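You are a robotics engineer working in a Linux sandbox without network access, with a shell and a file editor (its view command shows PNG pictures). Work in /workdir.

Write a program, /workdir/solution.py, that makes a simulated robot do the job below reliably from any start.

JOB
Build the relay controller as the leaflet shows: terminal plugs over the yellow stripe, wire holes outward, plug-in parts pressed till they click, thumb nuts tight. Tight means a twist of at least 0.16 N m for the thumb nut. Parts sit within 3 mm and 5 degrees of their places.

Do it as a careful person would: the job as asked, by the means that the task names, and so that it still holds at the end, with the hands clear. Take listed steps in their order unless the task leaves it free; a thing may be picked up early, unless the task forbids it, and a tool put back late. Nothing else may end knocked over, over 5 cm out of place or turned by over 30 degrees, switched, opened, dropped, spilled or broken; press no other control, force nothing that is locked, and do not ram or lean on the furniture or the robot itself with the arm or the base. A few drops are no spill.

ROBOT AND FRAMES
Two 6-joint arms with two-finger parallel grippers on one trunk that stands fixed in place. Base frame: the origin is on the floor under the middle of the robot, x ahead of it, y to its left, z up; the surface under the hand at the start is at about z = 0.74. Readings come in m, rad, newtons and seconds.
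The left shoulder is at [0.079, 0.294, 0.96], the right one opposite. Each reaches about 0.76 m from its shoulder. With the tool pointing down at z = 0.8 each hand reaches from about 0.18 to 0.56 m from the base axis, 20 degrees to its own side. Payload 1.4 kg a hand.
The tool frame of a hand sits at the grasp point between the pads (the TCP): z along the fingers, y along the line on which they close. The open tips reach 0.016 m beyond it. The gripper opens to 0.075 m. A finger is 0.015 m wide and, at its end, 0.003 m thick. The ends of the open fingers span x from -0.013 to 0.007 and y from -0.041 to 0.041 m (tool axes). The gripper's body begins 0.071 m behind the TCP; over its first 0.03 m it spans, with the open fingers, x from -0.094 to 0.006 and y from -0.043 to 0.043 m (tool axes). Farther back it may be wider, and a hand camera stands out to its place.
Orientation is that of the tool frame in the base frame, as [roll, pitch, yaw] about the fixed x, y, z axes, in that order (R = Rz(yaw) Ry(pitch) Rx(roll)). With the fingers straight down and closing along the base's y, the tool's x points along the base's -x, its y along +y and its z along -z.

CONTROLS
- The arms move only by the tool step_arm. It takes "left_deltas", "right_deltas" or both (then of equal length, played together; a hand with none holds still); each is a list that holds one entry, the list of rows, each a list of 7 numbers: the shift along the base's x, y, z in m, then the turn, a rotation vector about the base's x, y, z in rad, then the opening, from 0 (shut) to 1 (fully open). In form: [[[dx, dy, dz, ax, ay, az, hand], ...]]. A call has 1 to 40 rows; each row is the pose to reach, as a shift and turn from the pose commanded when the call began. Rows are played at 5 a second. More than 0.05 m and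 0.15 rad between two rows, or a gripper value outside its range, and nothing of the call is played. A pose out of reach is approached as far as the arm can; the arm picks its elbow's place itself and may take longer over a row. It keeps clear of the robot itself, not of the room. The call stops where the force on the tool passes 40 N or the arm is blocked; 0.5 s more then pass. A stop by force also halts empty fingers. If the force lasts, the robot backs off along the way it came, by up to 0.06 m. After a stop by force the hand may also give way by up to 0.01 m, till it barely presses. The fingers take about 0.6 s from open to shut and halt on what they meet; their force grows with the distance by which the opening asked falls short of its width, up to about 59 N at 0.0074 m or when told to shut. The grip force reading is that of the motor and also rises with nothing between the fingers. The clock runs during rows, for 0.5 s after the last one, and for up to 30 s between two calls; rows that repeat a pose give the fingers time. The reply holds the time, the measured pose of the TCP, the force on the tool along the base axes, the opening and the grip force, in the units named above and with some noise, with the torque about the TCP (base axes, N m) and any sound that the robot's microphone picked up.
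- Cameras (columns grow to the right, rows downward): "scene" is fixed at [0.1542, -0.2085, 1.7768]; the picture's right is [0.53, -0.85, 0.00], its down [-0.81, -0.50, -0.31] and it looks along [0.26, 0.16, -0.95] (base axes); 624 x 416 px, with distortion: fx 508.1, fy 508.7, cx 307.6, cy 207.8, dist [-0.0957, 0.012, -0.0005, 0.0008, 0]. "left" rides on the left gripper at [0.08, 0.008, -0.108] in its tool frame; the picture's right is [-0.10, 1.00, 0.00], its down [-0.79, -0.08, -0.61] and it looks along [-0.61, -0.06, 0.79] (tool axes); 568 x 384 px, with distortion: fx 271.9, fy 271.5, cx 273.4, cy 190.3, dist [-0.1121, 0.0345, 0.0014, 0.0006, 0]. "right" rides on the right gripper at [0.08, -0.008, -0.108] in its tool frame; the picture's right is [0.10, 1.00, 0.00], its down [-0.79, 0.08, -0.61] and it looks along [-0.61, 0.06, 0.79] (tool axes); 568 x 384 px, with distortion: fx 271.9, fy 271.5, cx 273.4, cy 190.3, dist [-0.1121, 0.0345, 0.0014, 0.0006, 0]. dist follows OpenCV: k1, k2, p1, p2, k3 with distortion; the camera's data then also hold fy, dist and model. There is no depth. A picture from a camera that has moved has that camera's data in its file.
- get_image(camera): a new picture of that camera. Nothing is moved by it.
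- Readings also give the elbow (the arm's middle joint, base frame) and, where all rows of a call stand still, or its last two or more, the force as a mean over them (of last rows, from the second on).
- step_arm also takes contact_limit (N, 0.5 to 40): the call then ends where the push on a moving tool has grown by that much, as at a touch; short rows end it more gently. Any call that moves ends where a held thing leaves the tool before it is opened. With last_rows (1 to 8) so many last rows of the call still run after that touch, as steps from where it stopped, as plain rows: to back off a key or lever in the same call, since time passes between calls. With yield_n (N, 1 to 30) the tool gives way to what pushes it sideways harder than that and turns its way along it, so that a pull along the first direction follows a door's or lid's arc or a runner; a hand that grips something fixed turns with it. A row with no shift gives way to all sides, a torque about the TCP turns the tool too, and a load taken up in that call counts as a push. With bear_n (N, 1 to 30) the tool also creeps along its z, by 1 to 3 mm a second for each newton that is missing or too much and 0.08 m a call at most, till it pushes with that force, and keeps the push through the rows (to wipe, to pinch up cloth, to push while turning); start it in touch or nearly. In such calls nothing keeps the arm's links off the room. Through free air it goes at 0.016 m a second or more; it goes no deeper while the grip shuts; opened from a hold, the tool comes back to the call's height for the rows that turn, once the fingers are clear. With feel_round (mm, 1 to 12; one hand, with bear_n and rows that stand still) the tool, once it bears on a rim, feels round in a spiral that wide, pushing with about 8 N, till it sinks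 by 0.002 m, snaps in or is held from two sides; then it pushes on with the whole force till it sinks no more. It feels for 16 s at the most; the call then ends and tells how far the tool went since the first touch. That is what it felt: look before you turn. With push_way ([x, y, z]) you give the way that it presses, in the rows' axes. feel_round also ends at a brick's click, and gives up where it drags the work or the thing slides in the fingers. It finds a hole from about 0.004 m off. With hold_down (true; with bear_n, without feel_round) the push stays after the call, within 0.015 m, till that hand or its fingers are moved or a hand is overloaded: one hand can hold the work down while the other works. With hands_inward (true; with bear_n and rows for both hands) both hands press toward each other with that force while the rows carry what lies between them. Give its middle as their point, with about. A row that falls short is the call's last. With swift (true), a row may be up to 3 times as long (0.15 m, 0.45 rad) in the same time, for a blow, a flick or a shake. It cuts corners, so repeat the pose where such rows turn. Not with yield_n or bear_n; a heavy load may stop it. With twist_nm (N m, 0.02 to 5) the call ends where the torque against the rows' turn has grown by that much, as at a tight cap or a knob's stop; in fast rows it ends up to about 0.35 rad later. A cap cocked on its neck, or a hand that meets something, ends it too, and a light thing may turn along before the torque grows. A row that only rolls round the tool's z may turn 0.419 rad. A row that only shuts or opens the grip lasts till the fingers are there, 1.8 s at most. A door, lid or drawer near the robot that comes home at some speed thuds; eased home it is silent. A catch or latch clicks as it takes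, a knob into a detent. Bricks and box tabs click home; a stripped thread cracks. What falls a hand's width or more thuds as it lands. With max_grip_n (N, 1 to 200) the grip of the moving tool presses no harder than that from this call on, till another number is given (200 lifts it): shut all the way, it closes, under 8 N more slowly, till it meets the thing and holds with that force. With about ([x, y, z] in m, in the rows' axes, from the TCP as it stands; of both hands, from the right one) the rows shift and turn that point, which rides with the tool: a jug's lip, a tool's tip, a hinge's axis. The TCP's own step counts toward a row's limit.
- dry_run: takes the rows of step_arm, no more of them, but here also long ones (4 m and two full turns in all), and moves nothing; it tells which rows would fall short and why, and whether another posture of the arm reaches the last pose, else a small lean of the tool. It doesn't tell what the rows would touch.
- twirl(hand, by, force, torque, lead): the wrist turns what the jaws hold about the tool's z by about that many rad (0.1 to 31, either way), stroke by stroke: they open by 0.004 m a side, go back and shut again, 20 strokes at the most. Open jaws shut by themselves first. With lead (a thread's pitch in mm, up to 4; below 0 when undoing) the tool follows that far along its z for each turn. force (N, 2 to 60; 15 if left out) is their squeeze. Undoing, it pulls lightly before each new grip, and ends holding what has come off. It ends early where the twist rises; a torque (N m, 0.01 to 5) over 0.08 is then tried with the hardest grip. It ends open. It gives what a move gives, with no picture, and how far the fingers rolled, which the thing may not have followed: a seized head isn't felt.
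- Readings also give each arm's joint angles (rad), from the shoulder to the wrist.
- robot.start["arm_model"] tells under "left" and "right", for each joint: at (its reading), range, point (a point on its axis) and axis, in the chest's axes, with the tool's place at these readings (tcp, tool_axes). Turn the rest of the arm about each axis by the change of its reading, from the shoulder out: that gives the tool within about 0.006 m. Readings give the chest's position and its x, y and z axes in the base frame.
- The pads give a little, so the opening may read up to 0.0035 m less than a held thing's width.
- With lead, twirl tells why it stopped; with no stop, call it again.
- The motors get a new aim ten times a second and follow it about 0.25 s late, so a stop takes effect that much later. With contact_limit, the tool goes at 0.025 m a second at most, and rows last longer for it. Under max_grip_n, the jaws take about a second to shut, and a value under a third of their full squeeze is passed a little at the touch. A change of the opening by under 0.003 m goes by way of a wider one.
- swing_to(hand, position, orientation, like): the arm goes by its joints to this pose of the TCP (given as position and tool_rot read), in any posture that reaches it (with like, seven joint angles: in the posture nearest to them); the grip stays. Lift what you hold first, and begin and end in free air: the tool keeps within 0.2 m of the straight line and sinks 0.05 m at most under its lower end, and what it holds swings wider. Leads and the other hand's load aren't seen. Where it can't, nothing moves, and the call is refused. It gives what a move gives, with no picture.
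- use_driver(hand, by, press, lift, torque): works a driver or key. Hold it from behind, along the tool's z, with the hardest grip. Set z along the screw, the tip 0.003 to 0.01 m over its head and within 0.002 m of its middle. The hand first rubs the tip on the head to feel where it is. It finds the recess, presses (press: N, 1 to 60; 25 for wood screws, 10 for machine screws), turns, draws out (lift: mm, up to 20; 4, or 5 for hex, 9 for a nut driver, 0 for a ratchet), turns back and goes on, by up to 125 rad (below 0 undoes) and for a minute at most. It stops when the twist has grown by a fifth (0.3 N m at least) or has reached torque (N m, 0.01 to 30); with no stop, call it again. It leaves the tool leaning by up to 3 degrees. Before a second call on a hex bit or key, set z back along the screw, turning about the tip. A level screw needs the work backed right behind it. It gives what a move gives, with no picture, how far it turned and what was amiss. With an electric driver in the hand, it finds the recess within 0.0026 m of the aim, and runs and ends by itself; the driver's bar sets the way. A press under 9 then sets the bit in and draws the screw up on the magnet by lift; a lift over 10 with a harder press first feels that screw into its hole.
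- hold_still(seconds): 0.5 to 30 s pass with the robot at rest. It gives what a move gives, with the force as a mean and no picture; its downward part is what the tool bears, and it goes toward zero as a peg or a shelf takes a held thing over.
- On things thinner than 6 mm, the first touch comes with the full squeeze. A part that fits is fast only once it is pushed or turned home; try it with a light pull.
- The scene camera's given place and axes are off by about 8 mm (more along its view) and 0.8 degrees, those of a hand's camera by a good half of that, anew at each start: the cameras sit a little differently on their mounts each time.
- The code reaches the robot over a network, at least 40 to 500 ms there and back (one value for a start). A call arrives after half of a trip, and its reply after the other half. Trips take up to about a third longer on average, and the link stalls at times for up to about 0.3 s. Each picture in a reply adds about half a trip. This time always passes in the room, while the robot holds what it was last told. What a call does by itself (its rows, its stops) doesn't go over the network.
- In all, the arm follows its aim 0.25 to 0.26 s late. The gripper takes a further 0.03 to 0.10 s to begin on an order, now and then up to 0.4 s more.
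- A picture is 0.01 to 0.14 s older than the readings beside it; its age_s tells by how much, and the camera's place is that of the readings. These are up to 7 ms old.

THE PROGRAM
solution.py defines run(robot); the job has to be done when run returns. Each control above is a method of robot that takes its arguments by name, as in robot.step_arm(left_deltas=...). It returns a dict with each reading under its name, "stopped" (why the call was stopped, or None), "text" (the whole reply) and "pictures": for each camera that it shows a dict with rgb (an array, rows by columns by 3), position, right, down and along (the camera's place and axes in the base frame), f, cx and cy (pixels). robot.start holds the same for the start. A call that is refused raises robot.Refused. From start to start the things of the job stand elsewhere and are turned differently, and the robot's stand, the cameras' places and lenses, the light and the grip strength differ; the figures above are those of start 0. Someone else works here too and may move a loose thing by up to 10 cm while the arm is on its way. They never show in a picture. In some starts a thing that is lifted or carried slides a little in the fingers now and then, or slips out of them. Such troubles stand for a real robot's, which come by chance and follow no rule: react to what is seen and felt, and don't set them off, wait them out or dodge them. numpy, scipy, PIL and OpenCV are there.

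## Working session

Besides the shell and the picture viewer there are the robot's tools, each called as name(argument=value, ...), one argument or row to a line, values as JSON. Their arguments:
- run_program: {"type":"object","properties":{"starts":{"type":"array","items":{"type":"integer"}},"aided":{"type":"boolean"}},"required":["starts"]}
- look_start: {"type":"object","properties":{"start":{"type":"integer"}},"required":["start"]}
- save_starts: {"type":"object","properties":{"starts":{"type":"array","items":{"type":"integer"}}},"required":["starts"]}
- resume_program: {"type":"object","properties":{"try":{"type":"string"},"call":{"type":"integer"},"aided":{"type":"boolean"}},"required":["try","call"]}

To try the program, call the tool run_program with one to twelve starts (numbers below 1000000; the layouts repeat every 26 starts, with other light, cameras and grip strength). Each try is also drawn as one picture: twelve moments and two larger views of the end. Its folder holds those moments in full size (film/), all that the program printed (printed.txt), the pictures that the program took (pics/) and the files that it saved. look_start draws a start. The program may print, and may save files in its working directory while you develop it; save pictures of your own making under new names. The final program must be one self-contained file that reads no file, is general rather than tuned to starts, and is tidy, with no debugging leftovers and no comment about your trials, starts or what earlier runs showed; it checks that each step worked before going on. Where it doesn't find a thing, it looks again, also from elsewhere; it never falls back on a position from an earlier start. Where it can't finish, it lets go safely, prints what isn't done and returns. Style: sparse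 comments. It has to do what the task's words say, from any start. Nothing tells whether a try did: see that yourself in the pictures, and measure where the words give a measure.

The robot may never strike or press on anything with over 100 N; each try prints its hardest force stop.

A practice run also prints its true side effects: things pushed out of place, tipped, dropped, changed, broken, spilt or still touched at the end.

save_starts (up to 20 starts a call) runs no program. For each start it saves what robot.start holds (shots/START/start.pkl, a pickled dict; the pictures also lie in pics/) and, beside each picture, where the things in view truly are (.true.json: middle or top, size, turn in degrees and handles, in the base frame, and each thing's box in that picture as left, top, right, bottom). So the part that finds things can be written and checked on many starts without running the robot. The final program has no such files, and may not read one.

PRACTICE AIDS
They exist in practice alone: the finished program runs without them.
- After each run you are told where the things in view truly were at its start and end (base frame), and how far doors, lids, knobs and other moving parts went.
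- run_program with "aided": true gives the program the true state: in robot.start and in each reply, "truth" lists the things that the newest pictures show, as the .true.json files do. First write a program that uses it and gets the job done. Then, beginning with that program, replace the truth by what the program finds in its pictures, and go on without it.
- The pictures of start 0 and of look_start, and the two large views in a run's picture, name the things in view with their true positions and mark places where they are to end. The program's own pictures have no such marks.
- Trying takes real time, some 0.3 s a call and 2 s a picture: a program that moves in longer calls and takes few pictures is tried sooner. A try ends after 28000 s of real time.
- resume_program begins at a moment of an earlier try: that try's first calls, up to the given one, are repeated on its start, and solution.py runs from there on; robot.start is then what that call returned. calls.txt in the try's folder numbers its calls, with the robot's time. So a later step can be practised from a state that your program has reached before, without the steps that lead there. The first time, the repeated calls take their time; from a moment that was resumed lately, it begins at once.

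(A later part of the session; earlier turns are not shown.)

```bash
cd /workdir && cat src/40_arm.py dev/log.py
```

```text
# ---------------------------------------------------------------- the arms

class Mishap(Exception):
    """A step didn't go as meant."""


class Arm:
    """One arm with its camera. Poses are in the mat's frame, but for aim and reading, which are the motors' own."""

    FRICTION = np.array([5, 13, 10, 7, 7, 7]) * 1e-3
    # Balls round the hand, its camera and the line of sight, and the x and z of the trunk's upper front edge.
    BULK = np.array([(x, side * y, z, radius) for side in (1, -1) for x, y, z, radius in (
        (110, 5, -126, 23), (70, 0, -95, 22), (-89, 56, -60, 36), (4, 60, -58, 33), (-13, 35, -25, 49), (-32, 0, -184, 65))]) * MM
    TRUNK = np.array([0.132, 0.855])
    STIFFNESS = np.array([80, 80, 80, 10, 10, 10])
    SHAKE = np.array([-1.5, 1.55, -1.45, 1.3, -1.2, 1.05, -0.9, 0])

    def __init__(self, robot, hand, site):
        self.robot, self.hand, self.heard = robot, hand, ""
        self.take(robot.start)
        self.aim, self.adrift, self.setbacks = self.reading, False, []
        self.opening, self.load, self.trim = FULL_OPENING, np.zeros((0, 3)), np.eye(4)
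        self.calibration = Calibration(hand, site)
        picture = robot.start["pictures"][hand]
        self.camera = HandCamera(self.calibration, inv(self.reading) @ Shot(picture).T)
        self.camera.find_mount([picture])
        self.rest = inverse(hand, tool_pose([0.27, 0.47 * SIDE[hand], 0.98], 0.4 * SIDE[hand]))

    def take(self, reply):
        hand, side = self.hand, SIDE[self.hand]
        self.reading = pose(Rotation.from_euler("xyz", reply[hand + "_tool_rot"]).as_matrix(), reply[hand + "_position"])
        a = reply[hand + "_joint angles"]
        angles = [-side * a[0], a[1], a[3] - np.pi / 2, a[4], side * (a[5] - np.pi / 2), -side * a[6]]
        self.q = (angles + inverse(hand, self.reading)) / 2
        self.width, self.twist = reply[hand + "_grip_width"], reply[hand + "_moment"][2]
        self.text, self.stopped = reply["text"].lower(), reply.get("stopped")
        self.heard += "".join(line for line in self.text.splitlines() if line.startswith("heard"))

    @property
    def clicked(self):
        return "snap" in self.heard or "click" in self.heard

    @property
    def tool(self):
        return self.calibration.tool(self.q) @ self.trim

    def joints(self, T):
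        return feasible(self.calibration.joints(T @ inv(self.trim)))

    def above(self, T, height):
        return self.lifted(feasible(self.calibration.joints(T)), height)[-1]

    def room(self, q):
        """Roughly how far the hand stays from the trunk."""
        T = forward(self.hand, q)
        gaps = self.BULK[:, :3] @ np.swapaxes(T[..., :3:2, :3], -1, -2) + T[..., None, :3:2, 3] - self.TRUNK
        return (norm(np.maximum(gaps, 0)) - self.BULK[:, 3]).min(-1)

    def strain(self, T):
        """A cost for tool poses that grows toward the arm's limits and near poses that failed; infinite beyond reach."""
        q = self.calibration.joints(T)
        margin = np.minimum(joint_margin(q), np.minimum(0.04 + 6 * self.room(q), 0.5 * (q[..., 2] - Q_LOW[2])))
        cost = np.interp(margin, (0.03, 0.12, 0.35, 1), (2, 0.6, 0.1, 0), np.inf)
        for failed in self.setbacks:
            cost = cost + 2 * np.exp(-((T - failed) ** 2 / (0.2, 0.2, 0.2, 0.03 ** 2)).sum((-1, -2)))
        return cost

    def allows(self, path):
        """Asks the robot whether a path keeps clear of its own body."""
        path = path[np.unique(np.linspace(0, len(path) - 1, 36).astype(int))]
        rows = np.c_[offset_of(forward(self.hand, path), self.aim), np.full(len(path), self.opening / FULL_OPENING)]
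        for before, row in zip(rows[:, 3:6], rows[1:, 3:6]):
            if norm(row - before) > np.pi:
                row -= 2 * np.pi * unit(row)
        try:
            return "fall short" not in self.robot.dry_run(**{self.hand + "_deltas": [rows.tolist()]})["text"]
        except self.robot.Refused:
            return False

    @staticmethod
    def arc(start, goal, bulge):
        share = np.linspace(0, 1, 2 + int((abs(goal - start).max() + bulge / 2) / 0.03))[:, None]
        return start + share * (goal - start) + bulge * np.sqrt(share * (1 - share)) * [0, 0.5, -0.7, 0.1, 0, 0]

    @staticmethod
    def row_lengths(starts, ends):
        steps = offset_of(ends, starts)
        return np.maximum(norm(steps[:, :3]) / 0.047, norm(steps[:, 3:]) / 0.142)

    def call(self, name, **arguments):
        try:
            self.take(getattr(self.robot, name)(**arguments))
        except self.robot.Refused as refusal:
            raise Mishap(f"the robot refused: {refusal}") from None

    def play(self, aims, **options):
        """Plays aims for the joints as rows; False if the call was cut short."""
        poses = forward(self.hand, feasible(np.array(aims)))
        starts = np.concatenate([[self.aim], poses[:-1]])
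        counts = 1 + (self.row_lengths(starts, poses) / (3.1 if options.get("swift") else 1.04)).astype(int)
        poses = np.array([blend(A, B, (k + 1) / n) for A, B, n in zip(starts, poses, counts) for k in range(n)])
        for some in np.array_split(poses, 1 + (len(poses) - 1) // 40):
            rows = np.c_[offset_of(some, self.aim), np.full(len(some), self.opening / FULL_OPENING)]
            self.call("step_arm", **{self.hand + "_deltas": [rows.tolist()]}, **options)
            if self.stopped or "out of reach" in self.text or "robot's body" in self.text:
                trace("CUT", self.stopped, self.text[-200:].replace(chr(10), ' '))
                self.aim, self.adrift = self.reading, True
                return False
            self.aim = some[-1]
        return True

    def paced(self, path, speed):
        """Aims along a path that start and end gently, and lead by as much as friction holds the joints back."""
        poses = forward(self.hand, path)
        steps = np.maximum(self.row_lengths(poses[:-1], poses[1:]), abs(np.diff(path[:, 2])) / 0.16)
        way = np.r_[0, np.cumsum(steps + 1e-9)]
        for n in itertools.count(1):
            paces = np.minimum(speed, 0.4 * np.minimum(np.arange(n, 0, -1), np.arange(n) + 1))
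            if paces.sum() >= way[-1]:
                break
        stations = np.cumsum(paces) * way[-1] / paces.sum()
        aims, lead = np.column_stack([np.interp(stations, way, a) for a in path.T]), 0
        for k, step in enumerate(np.diff(aims, axis=0, prepend=path[:1])):
            lead = np.clip(lead + 4 * step, -self.FRICTION, self.FRICTION)
            aims[k] += 0.85 * lead
        return aims

    def follow(self, path, speed=1.0, **options):
        return self.play(self.paced(path, speed), **options)

    def lifted(self, q, height):
        """A path straight up, or back from the shoulder where the arm is stretched."""
        n = 1 + int(height / 0.015)
        path = [q]
        for _ in range(n):
            T = forward(self.hand, path[-1])
            up = inverse(self.hand, raised(T, height / n))
            if joint_margin(up) < min(0.03, joint_margin(q)):
                up = path[-1] - np.eye(6)[1] * height / n / norm((T[:3, 3] - shoulder(self.hand))[:2])
            path.append(up)

    def route(self, start, goal, terrain, bulge):
        probes = np.vstack([gripper_probes(max(self.width, self.opening)), self.load])
        ends = self.calibration.tool(np.array([start, goal]))[:, 2, 3]
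        for height in np.arange(ends.min(), 0.3 + ends.max(), 0.012):
            up, down = (self.lifted(q, max(height - z, 0)) for q, z in zip((start, goal), ends))
            across = self.arc(up[-1], down[-1], bulge)
            if terrain.clearance(self.calibration.tool(across), probes, 0.014).min() > 0.02:
                break
        return np.vstack([up, across, down[::-1]])

    def travel(self, goal, terrain, speed=1.0):
        """Goes to these joint angles over everything that is in the way."""
        if self.adrift:
            self.regain(terrain)
        self.trim = np.eye(4)
        for bulge in (0, 0.5, 1.0):
            path = self.route(self.q, goal, terrain, bulge)
            if self.allows(path):
                break
        else:
            if self.room(goal) < self.room(self.q):
                raise Mishap(f"the trunk is in the {self.hand} arm's way")
        if not self.follow(path, speed):
            raise Mishap(f"the {self.hand} arm was held up: {self.stopped}")

    def regain(self, terrain):
        """Rises to free air and sets the aim anew, since a stop leaves it unknown."""
        low = 0.02 - terrain.clearance(self.tool, np.vstack([gripper_probes(self.width), self.load]), 0.01)
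        if low > 0:
            self.follow(self.lifted(self.q, low + 0.008), 0.6)
        if self.room(self.q) < 0.02:
            self.glide(shift(0.012, 0, 0) @ self.tool)
        q = np.clip(self.q, Q_LOW + 0.04, Q_HIGH - 0.04)
        T, side = forward(self.hand, q), SIDE[self.hand]
        like = [-side * q[0], q[1], 0, q[2] + np.pi / 2, q[3], side * q[4] + np.pi / 2, -side * q[5]]
        self.call("swing_to", hand=self.hand, position=T[:3, 3].tolist(), like=[float(a) for a in like],
                  orientation=Rotation.from_matrix(T[:3, :3]).as_euler("xyz").tolist())
        self.aim, self.adrift = T, False

    def line(self, T):
        start = self.tool
        return np.vstack([self.q, self.joints(np.array([blend(start, T, k / 8) for k in range(1, 9)]))])

    def glide(self, T, speed=0.15):
        return self.follow(self.line(T), speed)

    def settle(self, T):
        """Goes to a pose close by, in free air, and shakes the friction out of the joints."""
        path = self.line(T)
        return self.play(np.vstack([self.paced(path, 0.3), path[-1] + self.SHAKE[:, None] * self.FRICTION]))

    def bearing(self, q, force, point):
        """How far the aims have to lead the joints for such a force at this point."""
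        J = lever(point - self.calibration.tool(q)[:3, 3]) @ self.calibration.joint_slopes(q)
        return force @ J[:3] / self.STIFFNESS

    def push(self, newtons, point):
        """Presses straight down on what the hand touches, rocking it a little, and eases off again."""
        down = np.array([0.3, 0.6, 0.85, 1, 1, 1, 1, 1, 0.6, 0.25, 0.08])
        rock = np.zeros((len(down), 2))
        rock[3:7] = (0.1, 0), (-0.1, 0), (0, 0.1), (0, -0.1)
        return self.play(self.q + self.bearing(self.q, newtons * np.c_[rock, -down], point))

    def grip(self, opening, **options):
        self.opening = min(opening, FULL_OPENING)
        return self.play([self.q] * (4 if opening == 0 else 2), **options)

    def picture(self):
        """A picture taken once the arm has come to rest."""
        for _ in range(5):
            picture, before = self.robot.get_image(camera=self.hand)["pictures"][self.hand], self.reading
            self.reading = Shot(picture).T @ inv(self.camera.nominal)
            self.q = inverse(self.hand, self.reading)
            if norm(self.reading[:3, 3] - before[:3, 3]) < 0.0025:
                break
        return picture


# ---- development logger
import pickle as _pk, time as _tm, os as _os, traceback as _tb
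_LOG = [None]


def _fmt(a):
    if isinstance(a, np.ndarray) and a.shape == (4, 4):
        return '<%.1f %.1f %.1f | %.1f %.1f %.1f>' % (*a[:3, 3] * 1e3, *Rotation.from_matrix(a[:3, :3]).as_euler('xyz', degrees=True))
    if isinstance(a, np.ndarray): return '[' + ' '.join('%.1f' % x for x in a.ravel()) + ']'
    return '%.3f' % a if isinstance(a, (float, np.floating)) else str(a)


def trace(*a):
    r = _LOG[0]
    with open('trace.txt', 'a') as f:
        f.write('%4d %6.1f %s ' % (r.n, r.time, (r.pic or '').split('_')[0]) + ' '.join(_fmt(x) for x in a) + '\n')


def mmdeg(o):
    return np.r_[o[:3] * 1e3, o[3:] / DEG]


class _Log:
    def __init__(self, robot):
        self._r = robot; self.start = robot.start; self.Refused = robot.Refused
        self._f = open('log.pkl', 'wb'); self._dump('start', {}, robot.start); self.n = 0; self.last = robot.start; self.t0 = _tm.time(); self.wall = 0
        self.pic = None; self.time = 0

    def _dump(self, name, kw, r):
        r = dict(r); r['pictures'] = {c: {k: v for k, v in p.items() if k != 'rgb'} for c, p in r.get('pictures', {}).items()}
        if name == 'get_image':
            fs = sorted((f for f in _os.listdir('pics') if f.endswith(kw['camera'] + '.png')), key=lambda f: int(f.split('_')[0]))
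            self.pic = r['file'] = fs[-1] if fs else None
        _pk.dump((name, kw, r), self._f); self._f.flush()

    def note(self, tag, data):
        _pk.dump(('note', tag, data), self._f); self._f.flush()

    def __getattr__(self, name):
        fn = getattr(self._r, name)

        def call(**kw):
            t = _tm.time(); r = fn(**kw); self.wall += _tm.time() - t; self.n += 1; self.last = r; self.time = r.get('time', self.time)
            self._dump(name, kw, r)
            return r
        return call


_look = Bench.look


def _look2(self, arm, held=()):
    s = _look(self, arm, held)
    _LOG[0].note('shot', dict(file=_LOG[0].pic, hand=arm.hand, T=s.T, tool=s.tool, gain=s.gain, share=s.share, focal=s.focal, centre=s.centre, dist=s.dist,
                              mount=arm.camera.mount, width=arm.width, q=arm.q, trim=arm.trim, held=[T for _, T in held], leaflet=self.leaflets[0][1],
                              parts=[(p.kind.name, p.T, p.fitted) for p in self.parts]))
    return s


Bench.look = _look2
_run = run


def run(robot):
    import warnings; warnings.filterwarnings('ignore', message='Gimbal')
    r = _LOG[0] = _Log(robot)
    try:
        _run(r)
    except Exception:
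        trace(_tb.format_exc()); print(_tb.format_exc()[-400:])
    finally:
        print('wall %.0f calls %.0f cpu %.0f' % (_tm.time() - r.t0, r.wall, _tm.process_time()))
```

```bash
cd /workdir && sed -n 1,330p src/70_job.py
```

```text
# ---------------------------------------------------------------- handling parts

SQUEEZE = 45
HARDEST = 200
STEP = 5 * DEG
# A nut runs freely for this angle at least. The twist that is read includes the wrist's friction.
FREE_RUN = 1750 * DEG
TIGHT = 0.42


def spot(bench, arm, part, doubt=FLAT):
    """Brings a part's pose up to date from where the hand is; False if it should show and doesn't."""
    kind, shot = part.kind, bench.look(arm)
    others = neighbours([bench.fixture, *bench.things(part)], part.centre)
    T, rating = kind.track(shot, part.T, (6, 3, 2) if shot.share > 0.35 else (12, 6, 3, 2), doubt, others)
    trace('track', shot.share, rating, mmdeg(offset_of(T, part.T)))
    if rating > 0.15:
        part.T = T
    return rating > 0.15 or shot.sees(apply(part.T, kind.paint.points), others).mean() < 0.4


def pose_in_hand(kind, shot, T, grounded, caution):
    """A held part may have stayed, shifted along the ground, slid down or swung; gives the likeliest pose and its rating."""
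    across, pivot = shot.tool[:3, 1], shot.tool @ TO_PINCH
    ahead = unit(np.cross(across, EZ))
    up = np.cross(ahead, across)
    axes = np.kron(np.eye(2), np.column_stack([ahead, across, up]))
    shifted, slid = (axes @ spread(np.array(d) * MM, (0.004, 0.03, 0.01)) @ axes.T for d in ((2, 1, 0.1), (0.1, 0.5, 2)))
    usual = shifted if grounded else slid
    guesses = [(1, np.eye(4), usual),
               *((0.85 if grounded else 0.65, pose(p=a * MM * ahead), shifted) for a in (-9, -6, -3, 3, 6, 9)),
               *((0.55 if grounded else 0.85, pose(p=-a * MM * up), slid) for a in (3, 6, 9, 12)),
               *((0.5, pivot @ turn(1, a * DEG) @ inv(pivot), usual) for a in (-36, -24, -12, 12, 24, 36))]
    fits = [(odds, *kind.track(shot, move @ T, (5, 3, 2), doubt)) for odds, move, doubt in guesses]
    return max(fits, key=lambda fit: fit[0] ** caution * (fit[2] + 0.1))[1:]


def sense(bench, grip, grounded=False, caution=2):
    """Looks how a held part sits in the fingers."""
    arm, kind = grip.arm, grip.part.kind
    if not grip.holding:
        raise Mishap(f"the {kind.name} isn't in the fingers")
    shot = bench.look(arm, [(kind.shape, grip.T)])
    T, rating = pose_in_hand(kind, shot, grip.T, grounded, caution)
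    trace('sense', shot.share, rating, grounded, mmdeg(offset_of(inv(arm.tool) @ T, inv(grip.hold))), T)
    grip.hold = inv(T) @ arm.tool
    arm.load = apply(inv(grip.hold), np.vstack([kind.paint.points, kind.shape.corners]))


def straddle(bench, grip):
    """Brings the open fingers down round a part."""
    arm, part, kind = grip.arm, grip.part, grip.part.kind
    tool = part.T @ grip.hold
    depth = apply(part.T, kind.paint.points)[:, 2].max() - apply(tool, gripper_probes(grip.span))[:, 2].min()
    tried_before = any(norm(T[:3, 3] - tool[:3, 3]) < 0.02 for other in bench.arms for T in other.setbacks)
    arm.opening = grip.span + 2 * grip.gap
    bench.go(arm, arm.above(tool, depth + 0.018))
    if not spot(bench, arm, part) and not tried_before:
        raise Mishap(f"the {kind.name} isn't where it was")
    drift = np.zeros(3)
    for _ in range(3):
        tool = part.T @ grip.hold
        down = arm.lifted(arm.joints(pose(p=-drift) @ tool), depth + 0.01)[::-1]
        arm.follow(np.vstack([arm.q, down]), 0.15)
        miss = apply(arm.tool, PINCH) - apply(tool, PINCH)
        trace('down', miss @ tool[:3, :3] * 1e3)
        if miss[2] < 0.005 and norm(miss) < 0.007:
            break
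        if arm.adrift:
            raise Mishap(f"the {arm.hand} arm can't get down to the {kind.name}")
        drift += np.clip(0.7 * miss * (1, 1, 0), -0.004, 0.004)
        arm.follow(arm.lifted(arm.q, 0.015), 0.3)
        spot(bench, arm, part)
    else:
        raise Mishap(f"the fingers don't get round the {kind.name}")
    spot(bench, arm, part)
    for _ in range(3):
        tool = part.T @ grip.hold
        miss = (apply(arm.tool, PINCH) - apply(tool, PINCH)) @ tool[:3, :3]
        trace('miss', miss * 1e3)
        if (abs(miss) < (0.002, 0.003, 0.002)).all():
            break
        arm.glide(tool, 0.04)


def pick(bench, grip):
    arm, part, kind = grip.arm, grip.part, grip.part.kind
    straddle(bench, grip)
    arm.grip(0, max_grip_n=HARDEST if kind.large else SQUEEZE)
    trace('gripped', arm.width * 1e3, grip.span * 1e3)
    seat = inv(arm.tool) @ part.T
    across = unit(EY - seat[:3, 2] * seat[1, 2]) if kind.round and grip.axis < 2 else seat[:3, grip.axis]
    pinch = apply(seat, kind.pinch if grip.axis < 2 else kind.shape.centre)
    squaring = pose(rotation(np.cross(across * np.sign(across[1]), EY)), pinch * (1, 0, 1)) @ pose(p=-pinch)
    grip.hold, bench.grip = inv(squaring @ seat), grip
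    bench.parts.remove(part)
    arm.heard = ""
    sense(bench, grip, grounded=True)


def hand_back(bench, T):
    """Notes that the held part now rests in this pose."""
    grip, bench.grip = bench.grip, None
    grip.arm.load, grip.part.T = np.zeros((0, 3)), T
    bench.parts.append(grip.part)


def release(bench, grip, T):
    hand_back(bench, T)
    grip.arm.grip(grip.span + 2 * RELEASE_GAP)
    grip.arm.follow(grip.arm.lifted(grip.arm.q, 0.02), 0.2)


def set_down(bench, grip, T, rest):
    arm = grip.arm
    bench.go(arm, arm.above(T @ grip.hold, 0.022))
    sense(bench, grip)
    arm.glide(raised(T, -0.003) @ grip.hold, 0.1)
    trace('set', mmdeg(offset_of(grip.T, T)))
    release(bench, grip, rest)


def put_by(bench, grip):
    """Lowers a held part onto whatever is under it."""
    drop = bench.terrain().clearance(grip.T, grip.part.kind.paint.points, 0)
    grip.arm.glide(raised(grip.arm.tool, -max(drop, 0)))
    release(bench, grip, grip.T)


def dives(bench, grip, entry):
    """Lowers a held part onto its mate time after time, each time where it most likely fits; yields where it lands."""
    arm = grip.arm
    landed = grip.T[:3, 3] - entry[:3, 3]
    if norm(landed[:2]) < 0.003 and landed[2] < 0.001:
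        yield landed
    bench.go(arm, arm.above(entry @ grip.hold, 0.018))
    sense(bench, grip)
    spots = np.mgrid[-14:15, -14:15, :1][..., 0].transpose(1, 2, 0) * 0.5 * MM
    belief, drift = (1 + (norm(spots) / 0.002) ** 2) ** -2, np.zeros(3)
    for attempt in range(9):
        best = spots.reshape(-1, 3)[ndimage.gaussian_filter(belief, 2).argmax()]
        target = pose(p=best - drift) @ entry
        if attempt:
            arm.follow(arm.lifted(arm.q, max(entry[2, 3] - grip.T[2, 3], 0) + 0.008), 0.2)
            sense(bench, grip, caution=2 if attempt < 2 else 1)
        if joint_margin(arm.calibration.joints(target @ grip.hold)) < -0.03:
            return
        if arm.adrift:
            arm.regain(bench.terrain())
        arm.settle(raised(target, 0.007) @ grip.hold)
        if not attempt:
            sense(bench, grip)
        trace('over', mmdeg(offset_of(grip.T, target)))
        arm.follow(np.vstack([arm.q, arm.joints(np.array([raised(target, z) @ grip.hold for z in (0.004, -0.009)]))]), 0.06)
        landed = grip.T[:3, 3] - entry[:3, 3]
        trace('dive', attempt, best[:2] * 1e3, drift[:2] * 1e3, landed * 1e3)
        if not grip.holding:
            raise Mishap(f"the {grip.part.kind.name} has slipped out")
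        yield landed
        landed = landed * (1, 1, 0)
        belief *= 1 - 0.85 * np.exp(-(norm(spots - landed) / 0.0017) ** 4)
        drift += np.clip(landed - best, -0.004, 0.004) / min(attempt + 1.5, 3)


def lower(bench, grip, goal):
    """Slides a part down its studs."""
    arm = grip.arm
    arm.glide(raised(goal, -0.004) @ grip.hold)
    for newtons in (5, 8, 12):
        trace('lowered', mmdeg(offset_of(grip.T, goal)))
        if grip.T[2, 3] - goal[2, 3] < 0.0015 or not grip.holding:
            break
        arm.push(newtons, grip.T[:3, 3])
        arm.settle(raised(goal, -0.004) @ grip.hold)
    sense(bench, grip, grounded=True)
    return norm(grip.T[:2, 3] - goal[:2, 3]) < 0.0045 and grip.T[2, 3] - goal[2, 3] < (0.004 if grip.part.kind.large else 0.012)


def press(bench, grip, goal):
    """Presses a part into its socket, harder each time, till it clicks or is seen to be home."""
    for newtons in (10, 17, 24, 30):
        grip.arm.push(newtons, grip.T[:3, 3])
        trace('press', newtons, mmdeg(offset_of(grip.T, goal)), grip.arm.heard)
        if grip.arm.clicked:
            return True
        sense(bench, grip)
    return norm(grip.T[:3, 3] - goal[:3, 3]) < 0.0025


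def stroke_of(arm, place, hold):
    """The longest run of a nut's poses, turning clockwise, that the arm can follow with this hold."""
    poses = pose(p=place) @ turn(2, -np.arange(0, 4 * np.pi, STEP))
    runs, count = ndimage.label(arm.strain(poses @ hold) < 1.7)
    return poses[runs == 1 + np.bincount(runs)[1:].argmax()] if count else poses[:0]


def screw(bench, arm, tools, speed, newtons):
    """Turns the nut in the fingers along these poses, bit by bit once it may seat; True if it gets tight."""
    place = apply(tools[0], PINCH)
    stud = norm(STUDS - place[:2]).argmin()
    while len(tools):
        count = int(max((FREE_RUN - bench.turned[stud]) / STEP, np.interp(arm.twist, (0.15, TIGHT), (9, 2))))
        aims = arm.paced(np.vstack([arm.q, arm.joints(tools[:count])]), speed)
        bench.turned[stud] += len(tools[:count]) * STEP
        tools = tools[count:]
        if not arm.play(aims + [arm.bearing(q, -newtons * EZ, place) for q in aims], swift=True):
            arm.setbacks.append(arm.tool)
            raise Mishap(f"the turn was cut short: {arm.stopped}")
        trace('screw', count * 5, int(bench.turned[stud] / DEG), arm.width * 1e3, arm.twist, (inverse(arm.hand, arm.aim) - arm.q)[5], arm.heard)
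        if arm.twist > TIGHT:
            arm.call("hold_still", seconds=0.5)
            if arm.twist > 0.85 * TIGHT:
                return True
    return False


def start_nut(bench, grip, entry):
    """Gives a nut its first turn and tries with a light pull whether the thread has caught."""
    arm = grip.arm
    tools = stroke_of(arm, np.r_[entry[:2, 3], grip.T[2, 3]], grip.hold) @ grip.hold
    if len(tools):
        screw(bench, arm, tools[norm(offset_of(tools, arm.tool)[:, 3:]).argmin():], 1.0, 3)
    before = grip.T
    arm.glide(raised(arm.tool, 0.013), 0.1)
    sense(bench, grip)
    trace('started', before, grip.T, arm.heard)
    return grip.T[2, 3] - before[2, 3] < 0.005 and norm(grip.T[:2, 3] - entry[:2, 3]) < 0.004


def tighten(bench, arm, part):
    """Runs a started nut down, stroke by stroke."""
    tilts = np.array([0, 10, -10, 20, -20]) * DEG
    holds = tool_pose(0.0115 * EZ, 0, tilts) @ inv(TO_PINCH)
    hold = max(holds, key=lambda hold: len(stroke_of(arm, part.T[:3, 3], hold)) - 30 * abs(hold[2, 0]))
    length = len(stroke_of(arm, part.T[:3, 3], hold))
    for stroke in range(int(2 * FREE_RUN / (length * STEP)) if length > 5 else 0):
        tools = stroke_of(arm, part.T[:3, 3], hold) @ hold
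        arm.grip(0.044)
        back = tools[norm(offset_of(tools, arm.tool)[:, 3:]).argmin()::-1]
        arm.follow(np.vstack([arm.q, arm.joints(raised(back, 0.001))]), 2.2, swift=True)
        if stroke % 2 == 0 and not spot(bench, arm, part, spread((1e-5, 1e-5, 0.003), 1e-4)):
            break
        trace('back', length * 5, mmdeg(offset_of(arm.tool, tools[0])), part.T[2, 3] * 1e3)
        arm.grip(0, max_grip_n=HARDEST)
        if arm.adrift or abs(arm.width - NUT.spans[0]) > 0.005:
            break
        if screw(bench, arm, raised(tools, arm.tool[2, 3] - tools[0, 2, 3]), 2.0, 1):
            arm.grip(0.044)
            if part.T[2, 3] < STACK_Z[NUT] + 0.004:
                return
    raise Mishap("the thumb nut doesn't run down")


def shows_in_place(bench, arm, part):
    others = neighbours([bench.fixture, *bench.things(part)], part.centre)

    def shows(shot):
        rating = part.kind.track(shot, part.T, (3, 2), spread(0.001, 0.02), others)[1]
        trace('confirm', part.kind.name, rating)
        return rating > 0.3

    return shows(bench.look(arm)) or any(map(shows, bench.survey(part.centre[None], 2, (), part)))


def fit(bench, grip, goal):
    """Brings a held part home; False if it is still in the fingers."""
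    arm, part, kind = grip.arm, grip.part, grip.part.kind
    plugs_in = kind.name in SOCKETS
    entry = raised(goal, RIM_Z - SEAT_Z if plugs_in else STUD_TOP - goal[2, 3])
    if kind is NUT:
        entry = [*stroke_of(arm, entry[:3, 3], grip.hold), entry][0]
    for landed in dives(bench, grip, entry):
        if kind is NUT:
            if (landed[2] < -0.0007 or norm(landed[:2]) < 0.0013) and start_nut(bench, grip, entry):
                hand_back(bench, pose(p=np.r_[goal[:2, 3], np.clip(grip.T[2, 3], goal[2, 3], STUD_TOP - 0.002)]))
                tighten(bench, arm, part)
                part.T, part.fitted = goal, True
                return True
        elif (plugs_in and arm.clicked) or (landed[2] < -0.003 and (press if plugs_in else lower)(bench, grip, goal)):
            if plugs_in and landed[2] >= -0.003:
                press(bench, grip, goal)
            release(bench, grip, goal)
            part.fitted = plugs_in or shows_in_place(bench, arm, part)
            return True
    return False


# ---------------------------------------------------------------- the job

def open_goals(bench, kind):
    if kind.name in SOCKETS:
        goals = [shift(x * MM, y * MM, BOARD_Z + SEAT_Z) for x, y in SOCKETS[kind.name]]
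    else:
        goals = [shift(x, y, STACK_Z[kind]) for x, y in ([(0, 0)] if kind.large else STUDS)]
    return [T for T in goals if all(norm(T[:2, 3] - part.T[:2, 3]) > 0.01 for part in bench.fitted(kind))]


def seek(bench, kind):
    """Looks for missing parts round the place where one was lost, or else over the whole table."""
    place, bench.lost = bench.lost, None
    points = TABLE_AREA if place is None else TABLE_AREA[np.argsort(norm((TABLE_AREA - place)[:, :2]))[:45]]
    shots = bench.survey(points, 16 if place is None else 4)
    bench.search([kind], shots, points, [raised(goal, 0.003) for goal in open_goals(bench, kind)])
    trace('sought', kind.name, place, *[part.T for part in bench.loose(kind)])


def fetch(bench, kind):
    plan = Plan(bench, kind, open_goals(bench, kind))
    part = min(bench.loose(kind), key=lambda part: plan.taking(part).cost)
    if not bench.inspect(part):
        return
    for goal in open_goals(bench, kind) if kind.reversible else ():
        if norm(part.T[:3, 3] - goal[:3, 3]) < 0.002:
            part.T, part.fitted = goal, True
            return
    grip = plan.taking(part)
    if grip.hold is None:
        raise Mishap(f"the fingers can't get at the {kind.name}")
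    tool = part.T @ grip.hold
    trace('====', kind.name, grip.arm.hand, grip.cost, grip.gap, part.T, tool)
    try:
        pick(bench, grip)
    except Mishap:
        grip.arm.setbacks.append(tool)
        raise


def deliver(bench, grip):
```

```bash
cd /workdir && sed -n 331,800p src/70_job.py
```

```text
    kind = grip.part.kind
    plan = Plan(bench, kind, open_goals(bench, kind))
    goal, cost = plan.fitting(grip.arm, grip.hold, grip.span, bench.terrain())
    T, rest, detour = plan.leaving(grip)
    misses = norm(offset_of(plan.goals, grip.T) * (1, 1, 0, 0.01, 0.01, 0.01))
    if misses.min() < 0.004:
        goal, cost = plan.goals[misses.argmin()], 0
    trace('goal', goal, cost, T, detour)
    if goal is not None and cost <= detour and grip.tries < 2:
        grip.tries += 1
        try:
            if fit(bench, grip, goal):
                return
        except Mishap:
            grip.arm.setbacks.append(goal @ grip.hold)
            raise
    grip.tries += 2
    if T is None or grip.tries > 6:
        put_by(bench, grip)
    else:
        set_down(bench, grip, T, rest)


def recover(bench):
    """Notes a part that has left the fingers, and frees empty fingers."""
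    grip, arm = bench.grip, bench.busy
    if grip and not grip.holding:
        bench.grip, bench.lost, arm.load = None, grip.T[:3, 3], np.zeros((0, 3))
    if arm and not bench.grip and arm.opening == 0:
        arm.grip(arm.width + 0.012)


def advance(bench, kind):
    """Takes the next step with the parts of this kind."""
    try:
        recover(bench)
        if bench.grip:
            deliver(bench, bench.grip)
        elif bench.lost is not None or not bench.loose(kind):
            seek(bench, kind)
        else:
            fetch(bench, kind)
    except Mishap as mishap:
        trace('MISHAP', mishap)


def withdraw(bench):
    """Sets down what is still held and takes the hands clear."""
    for _ in range(6):
        try:
            recover(bench)
            if bench.grip:
                bench.grip.tries += 2
                deliver(bench, bench.grip)
            bench.park()
            return
        except Mishap as mishap:
            trace('MISHAP', mishap)
    print("Not done: taking the hands clear")


def run(robot):
    bench = Bench(robot)
    bench.take_stock()
    trace('stock', len(bench.parts))
    for kind in ORDER:
        for _ in range(10 * kind.count + 30):
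            if open_goals(bench, kind):
                advance(bench, kind)
        if open_goals(bench, kind):
            break
    trace('end', len(bench.survey(np.array([[0, 0, 0.05]]), 2)) if not bench.grip else 0)
    withdraw(bench)
    missing = [f"{len(open_goals(bench, kind))} x {kind.name}" for kind in ORDER if open_goals(bench, kind)]
    print("Not done: " + ", ".join(missing) if missing else "The controller is built.")
```

```bash
cd /workdir && cat src/50_find.py src/55_bench.py
```

```text
# ---------------------------------------------------------------- finding parts

YAWS = turn(2, np.arange(24) * 15 * DEG)
# Upright, upside down, and on each of the four sides.
STANCES = np.array([turn(0, 0), turn(1, np.pi), *turn(1, [np.pi / 2, -np.pi / 2]), *turn(0, [np.pi / 2, -np.pi / 2])])
HALF_TURNS = np.array([np.eye(4), turn(0, np.pi), turn(1, np.pi), turn(2, np.pi)])
JITTER = np.random.default_rng(0).normal(size=(90, 6)) * (np.arange(90) > 0)[:, None]
LOOSE = spread(0.004, 0.15)
FLAT = spread((0.004, 0.004, 1e-5), (1e-4, 1e-4, 0.15))


class Part:
    def __init__(self, kind, T):
        self.kind, self.T, self.fitted = kind, T, False

    @property
    def centre(self):
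        return apply(self.T, self.kind.shape.centre)


def about_centre(kind, T, turns):
    centre = pose(p=kind.patch)
    return T @ centre @ turns @ inv(centre)


def tidied(kind, T):
    """The same placement of a round part, with its y axis level and, if both ends are alike, its top up."""
    if kind.reversible and T[2, 2] < 0:
        T = about_centre(kind, T, HALF_TURNS[1])
    return T @ turn(2, np.arctan2(T[2, 1], T[2, 0])) if kind.round else T


def squared(kind, T):
    """The nearest pose with one of the part's axes plumb, and how far it leans from that."""
    T = tidied(kind, T)
    k = np.argmax(abs(T[2, :3]))
    axis = np.cross(T[:3, k] * np.sign(T[2, k]), EZ)
    lean = np.arcsin(min(norm(axis), 1))
    return about_centre(kind, T, pose(rotation(T[:3, :3].T @ unit(axis) * lean))), lean


def nearest_shots(shots, point, others, count):
    seeing = [shot for shot in shots if shot.sees(point[None], others)[0]]
    return sorted(seeing, key=lambda shot: norm(shot.eye - point))[:count]


def neighbours(things, place):
    return [(shape, T) for shape, T in things
            if shape is not LEAFLET and norm(apply(T, shape.centre) - place) < 0.035 + norm(shape.size) / 2]


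def unexplained(kind, shots, known):
    """The pictures without the known things that could be taken for this kind of part."""
    alike = [COLOUR_NAMES.index(c) for c in (("white", "any") if kind is SHORT_SPACER else (kind.colour,))]
    hulls = [apply(T, shape.hull(i, 0.001)) for shape, T in known
             for i in ([0] if shape.size.max() < 0.05 else np.flatnonzero(np.isin(shape.colour, alike)))
             if kind is not SHORT_SPACER or shape.half[i].max() < 0.04]
    return [shot.without(hulls) for shot in shots]


def painted(paint, shots, poses):
    right, seen = paint.score(shots, poses)
    return right - 0.4 * seen


def climb(paint, shots, T, about, scales):
    """Moves a pose at random, by ever less, to where its colours fit the pictures best."""
    for shrink in (1, 0.7, 0.4):
        steps = JITTER * scales * shrink
        moves = np.tile(np.eye(4), (len(steps), 1, 1))
        moves[:, :3, :3] = Rotation.from_rotvec(steps[:, 3:]).as_matrix()
        centre = apply(T, about)
        moves[:, :3, 3] = centre + steps[:, :3] - moves[:, :3, :3] @ centre
        T = moves[painted(paint, shots, moves @ T).argmax()] @ T
    return T


def refine(kind, shots, T, ground, others, reaches=(5, 3, 2)):
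    """Fits a part's pose, stands it on what is under it if it nearly does, and rates the result."""
    T, share = fit_pose(shots, kind.shape, T, reaches, LOOSE, others)
    flat, lean = squared(kind, T)
    gap = apply(flat, kind.shape.corners)[:, 2].min() - ground.height(apply(flat, kind.shape.centre))
    if not kind.large and lean < 8 * DEG and abs(gap) < 0.004:
        flat, flat_share = fit_pose(shots, kind.shape, raised(flat, -gap), (3, 2), FLAT, others)
        if flat_share > 0.8 * share:
            T, share = flat, max(share, flat_share)
    return tidied(kind, T), share * kind.paint.rating(shots, T, others)


def identify(kind, shots, place, ground, others, hints=()):
    """The pose of such a part near this place that explains the pictures best, and its rating."""
    shots = unexplained(kind, nearest_shots(shots, place, [thing for thing in others if thing[0] is LEAFLET], 5), others)
    if not shots:
        return pose(p=place), 0.0
    others = neighbours(others, place)
    sectors = np.array_split(turn(2, np.arange(-21, 360 / kind.spins - 21, 3) * DEG), 4) if kind.large else [YAWS]
    stances = STANCES[[0] if kind.large else [0, 2] if kind.reversible else [0, 1, 2] if kind.round else range(6)]
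    scales = np.array((0.003, 0.003, 0.003, 0.03, 0.03, 0.04) if kind.large else (0.003, 0.003, 0.0015, 0.08, 0.08, 0.15))

    def best_of(poses, count):
        poses = np.array(poses)
        return list(poses[np.argsort(-painted(kind.paint, shots, poses))[:count]])

    seeds = []
    for stance, yaws in itertools.product(stances, sectors):
        poses = yaws @ stance @ pose(p=-kind.patch)
        z = ground.height(place) + 0.004 * kind.large - apply(poses[0], kind.shape.corners)[:, 2].min()
        seeds.append(climb(kind.paint, shots, best_of(shift(*place[:2], z) @ poses, 1)[0], kind.patch, scales))
    if not kind.large:
        seeds = best_of(seeds, 3)
        turned = [about_centre(kind, T, pose(rotation(T[2, :3] * np.pi / 2))) for T in seeds]
        seeds = best_of(seeds + [climb(kind.paint, shots, T, kind.patch, scales) for T in turned], 4)
    fits = []
    for T in [*seeds, *hints]:
        T = fit_pose(shots, kind.shape, T, (9, 6) if kind.large else (5,), LOOSE, others)[0]
        if not kind.large:
            T = max(about_centre(kind, T, HALF_TURNS), key=lambda twin: kind.paint.rating(shots, twin, others))
        fits.append(refine(kind, shots, T, ground, others, (4, 2, 2)))
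    return max(fits, key=lambda fit: fit[1])


def certainty(kind, shots, T, others):
    """How much better this pose fits than the part turned round or over."""
    twins = HALF_TURNS[1:1 if kind.reversible or kind.large else 3 if kind.spins > 1 else 4]
    rivals = [kind.paint.rating(shots, twin, others) for twin in about_centre(kind, T, twins)]
    return kind.paint.rating(shots, T, others) - max(rivals, default=0)


def find_leaflet(shots):
    x, y, yaw = (a.ravel() for a in np.mgrid[0.22:0.4:0.012, -0.16:0.2:0.018, -0.36:0.37:0.06])
    poses = turn(2, yaw) @ turn(1, -LEAFLET_SLOPE)
    poses[:, :3, 3] = np.c_[x, y, np.full(len(x), TABLE_Z)]
    shots = nearest_shots(shots, np.array([0.32, 0.0, 0.04]), (), 5)
    scores = np.concatenate([painted(LEAFLET_PRINT, shots, some) for some in np.array_split(poses, 8)])
    return climb(LEAFLET_PRINT, shots, poses[scores.argmax()], np.zeros(3), np.array([0.005, 0.008, 0, 0, 0, 0.03]))


class Evidence:
    """How the pictures colour each spot just above the ground."""

    CELL = 0.004

    def __init__(self, shots, low, high, ground, leaflet):
        grid = np.mgrid[low[0]:high[0]:self.CELL, low[1]:high[1]:self.CELL, :1][..., 0].transpose(1, 2, 0)
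        grid[..., 2] = ndimage.grey_opening(ground.height(grid), 3) + 0.01
        self.grid, self.shots, self.views = grid, shots, []
        clear = (apply(inv(leaflet), grid)[..., 2] > 0) | (abs(apply(inv(leaflet), grid)[..., 1]) > 0.215)
        for shot in shots:
            uv = shot.project(grid)
            weight = shot.sees(grid, [(LEAFLET, leaflet)], uv) * clear / np.maximum(norm(grid - shot.eye), 0.25)
            self.views.append((np.int16(np.rint(uv)), np.float32(weight)))

    def places(self, kind, known):
        """Spots that show the kind's colour, best first."""
        found, total = 0, 2
        for shot, (uv, weight) in zip(unexplained(kind, self.shots, known), self.views):
            weight = weight * shot.shows(uv)
            found, total = found + weight * shot.like(kind.colour, uv), total + weight
        span = min(np.median(kind.shape.size), 0.026)
        found = ndimage.gaussian_filter(found / total, 0.25 * span / self.CELL)
        peaks = (found == ndimage.maximum_filter(found, 2 * round(0.7 * span / self.CELL) + 1)) & (found > 0.1)
        return self.grid[peaks][np.argsort(-found[peaks])]


# ---------------------------------------------------------------- keeping track of the table

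TABLE_AREA = np.array([(x, y, 0.005) for x in np.arange(-0.13, 0.38, 0.035) for y in np.arange(-0.51, 0.52, 0.035)
                       if x < 0.3 or abs(y) > 0.15])


class Outlooks:
    """The postures from which an arm can look over the table."""

    def __init__(self, arm, terrain):
        bearing, out, z, roll, tilt = (a.ravel() for a in np.meshgrid(
            np.arange(-70, 41, 11) * DEG * SIDE[arm.hand], np.arange(0.24, 0.62, 0.05), (0.083, 0.12, 0.2),
            np.arange(-105, 106, 30) * DEG, np.array([-20, 0, 25]) * DEG))
        T = tool_pose(np.zeros(3), bearing + roll, tilt)
        T[:, :2, 3] = np.c_[out * np.cos(bearing), out * np.sin(bearing)] + shoulder(arm.hand)[:2]
        T = inv(arm.calibration.site) @ T
        T[:, 2, 3] = z
        T = T[arm.strain(T) < 1.2]
        self.tools = T[terrain.clearance(T, gripper_probes(FULL_OPENING)[::7], 0.03) > 0.03]
        self.cameras = self.tools @ arm.camera.mount
        self.frame = Shot(arm.robot.start["pictures"][arm.hand])
        self.frame.blocked = ndimage.maximum_filter(gripper_mask(self.frame, arm.camera.mount, FULL_OPENING), 31)

    def quality(self, points):
        out = np.zeros((len(self.tools), len(points)), np.float32)
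        for k, point in enumerate(points):
            ray = point - self.cameras[:, :3, 3]
            uv = self.frame.pixels(np.einsum("ni,nij->nj", ray, self.cameras[:, :3, :3]))
            out[:, k] = (self.frame.shows(uv, 18 if len(points) > 1 else 45) * np.interp(norm(ray), (0.15, 0.33, 0.65), (1, 0.7, 0))
                         * np.interp(-unit(ray)[:, 2], (0.4, 0.65, 0.85, 1), (0, 1, 1, 0.7)))
        return out

    def unhidden(self, point, terrain):
        line = point + np.arange(0.015, 0.13, 0.006)[:, None, None] * unit(self.cameras[:, :3, 3] - point)
        return (line[..., 2] > terrain.height(line)).all(0)


class Bench:
    """What is known of the things on the table, and the looking that keeps it up to date."""

    def __init__(self, robot):
        scene = Shot(robot.start["pictures"]["scene"])
        scene.balance()
        site, _ = match_mat(scene, shift(0.38, 0, 0.748), 0.25, np.arange(-10, 11, 2) * DEG)
        self.arms = [Arm(robot, hand, site) for hand in HANDS]
        self.parts, self.terrains, self.turned = [], {}, np.zeros(len(STUDS))
        self.busy = self.grip = self.lost = None
        self.whim, self.phantoms = np.random.default_rng(0), []
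        self.fixture = (FIXTURE, np.eye(4))
        self.floor = Terrain([self.fixture])
        self.leaflets = [(LEAFLET, shift(0.25, y, TABLE_Z) @ turn(1, -LEAFLET_SLOPE)) for y in (-0.07, 0.08)]
        self.fixed = Terrain(self.leaflets, self.floor)
        for arm in self.arms:
            arm.camera.locate(robot.start["pictures"][arm.hand], arm.q, arm.width, [self.fixture], [])
            arm.travel(arm.rest, self.fixed)
        self.outlooks = [Outlooks(arm, self.fixed) for arm in self.arms]

    def things(self, but=None):
        return [(part.kind.shape, part.T) for part in self.parts if part is not but]

    def fitted(self, kind):
        return [part for part in self.parts if part.kind is kind and part.fitted]

    def loose(self, kind):
        return [part for part in self.parts if part.kind is kind and not part.fitted]

    def terrain(self, but=None):
        key = b"".join(T.tobytes() for _, T in self.things(but))
        if key not in self.terrains:
            self.terrains = dict(list(self.terrains.items())[-1:] + [(key, Terrain(self.things(but), self.fixed))])
        return self.terrains[key]

    def ground(self, kind):
        """What a loose part of this kind may lie on."""
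        return self.floor if kind.large else Terrain([(p.kind.shape, p.T) for p in self.parts if p.kind.large], self.floor)

    def park(self):
        if self.busy:
            self.busy.travel(self.busy.rest, self.terrain())
        self.busy = None

    def go(self, arm, q, speed=1.0):
        if arm is not self.busy:
            self.park()
            arm.adrift = True
        self.busy = arm
        arm.travel(q, self.terrain(), speed)

    def look(self, arm, held=()):
        """Takes a picture, and from it the tool's true pose."""
        scenery = [self.fixture] + [(BOARD.shape, part.T) for part in self.fitted(BOARD)]
        others = [thing for thing in self.things() if thing[1] is not scenery[-1][1]]
        shot = arm.camera.locate(arm.picture(), arm.q, arm.width, scenery, [*others, *held])
        arm.trim = inv(arm.calibration.tool(arm.q)) @ shot.tool
        return shot

    def survey(self, points, count, earlier=(), part=None):
        """Pictures of these points from several sides; of all at once if they belong to one part."""
        quality = np.vstack([outlooks.quality(points) for outlooks in self.outlooks])
        eyes = np.vstack([outlooks.cameras[:, :3, 3] for outlooks in self.outlooks])
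        options = [(arm, T) for arm, outlooks in zip(self.arms, self.outlooks) for T in outlooks.tools]
        side = np.array([SIDE[arm.hand] for arm, _ in options])
        appeal = self.whim.uniform(0.85, 1, len(options))
        if part:
            quality = quality.mean(1, keepdims=True) ** 2
            appeal *= 0.1 + np.concatenate([outlooks.unhidden(points[0], self.terrain(part)) for outlooks in self.outlooks])
            appeal *= 1 + 0.3 * side * (SIDE[self.busy.hand] if self.busy else 0)
        for shot in earlier:
            appeal *= np.minimum(norm(eyes - shot.eye) / 0.2, 1)
        need, chosen = np.ones(quality.shape[1]), []
        while len(chosen) < count and appeal.any():
            k = (quality @ need * appeal).argmax()
            appeal[k] = 0
            if self.terrain().clearance(options[k][1], gripper_probes(FULL_OPENING), 0.02) > 0.02:
                chosen.append(options[k])
                need *= 1 - 0.75 * quality[k]
                appeal *= np.minimum(norm(eyes - eyes[k]) / (0.2 if part else 0.08), 1)
        shots = []
        for arm in sorted(self.arms, key=lambda arm: arm is not self.busy):
            postures = [arm.calibration.joints(T) for owner, T in chosen if owner is arm]
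            while postures:
                arm.opening, q = FULL_OPENING, postures.pop(np.argmin(norm(np.array(postures) - arm.q)))
                try:
                    self.go(arm, q)
                    shots.append(self.look(arm))
                except Mishap as mishap:
                    trace('SKIPPED', mishap)
                    continue
        return shots

    def search(self, kinds, shots, points, hints=()):
        """Adds the missing parts of these kinds that the pictures show among these points or near these poses."""
        low, high = points.min(0) - 0.02, points.max(0) + 0.02
        evidence = Evidence(shots, low, high, self.ground(kinds[0]), self.leaflets[0][1])
        for kind in kinds:
            missing = kind.count - len(self.loose(kind) + self.fitted(kind))
            known, ground = [self.fixture, *self.things()], self.ground(kind)
            fits = [refine(kind, shots, T, ground, neighbours(known, T[:3, 3])) for T in hints]
            fits = [(T, rating) for T, rating in fits if rating > 0.3]
            for place in evidence.places(kind, known)[:missing + 14]:
                if sum(rating > 0.5 for _, rating in fits) < missing:
                    fits.append(identify(kind, shots, place, ground, known + self.leaflets))
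                    known += [(kind.shape, T) for T, rating in fits[-1:] if rating > 0.4]
            fits.sort(key=lambda fit: -fit[1] * 0.5 ** sum(norm(fit[0][:3, 3] - place) < 0.02 for place in self.phantoms))
            for T, rating in fits:
                part = Part(kind, T)
                if missing and rating > 0.17 and all(norm(part.centre - p.centre) > 0.011 for p in self.parts):
                    self.parts.append(part)
                    missing -= 1

    def take_stock(self):
        shots = self.survey(TABLE_AREA, 16)
        self.leaflets = [(LEAFLET, find_leaflet(shots))]
        self.fixed, self.terrains = Terrain(self.leaflets, self.floor), {}
        self.outlooks = [Outlooks(arm, self.fixed) for arm in self.arms]
        self.search((BOARD, COVER, *SMALL_KINDS), shots, TABLE_AREA)

    def inspect(self, part):
        """Looks closely at a part to bring its pose up to date; False if it is gone."""
        kind, shots = part.kind, []
        others = [self.fixture, *self.leaflets, *self.things(part)]
        for count in (2, 1, 1):
            place = apply(part.T, kind.patch)
            corners = apply(part.T, kind.shape.corners[:8 * kind.large:2])
            shots += self.survey(np.vstack([place, corners]), count, shots, part)
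            T, rating = identify(kind, shots, place, self.ground(kind), others, [part.T])
            trace("inspect", kind.name, len(shots), rating, certainty(kind, shots, T, others), T)
            if rating > 0.2:
                part.T = T
            if rating < 0.08 or (rating > 0.45 and certainty(kind, shots, T, others) > 0.12):
                break
        if rating <= 0.2:
            self.parts.remove(part)
            self.lost = part.centre
            self.phantoms.append(part.T[:3, 3])
        return rating > 0.2
```

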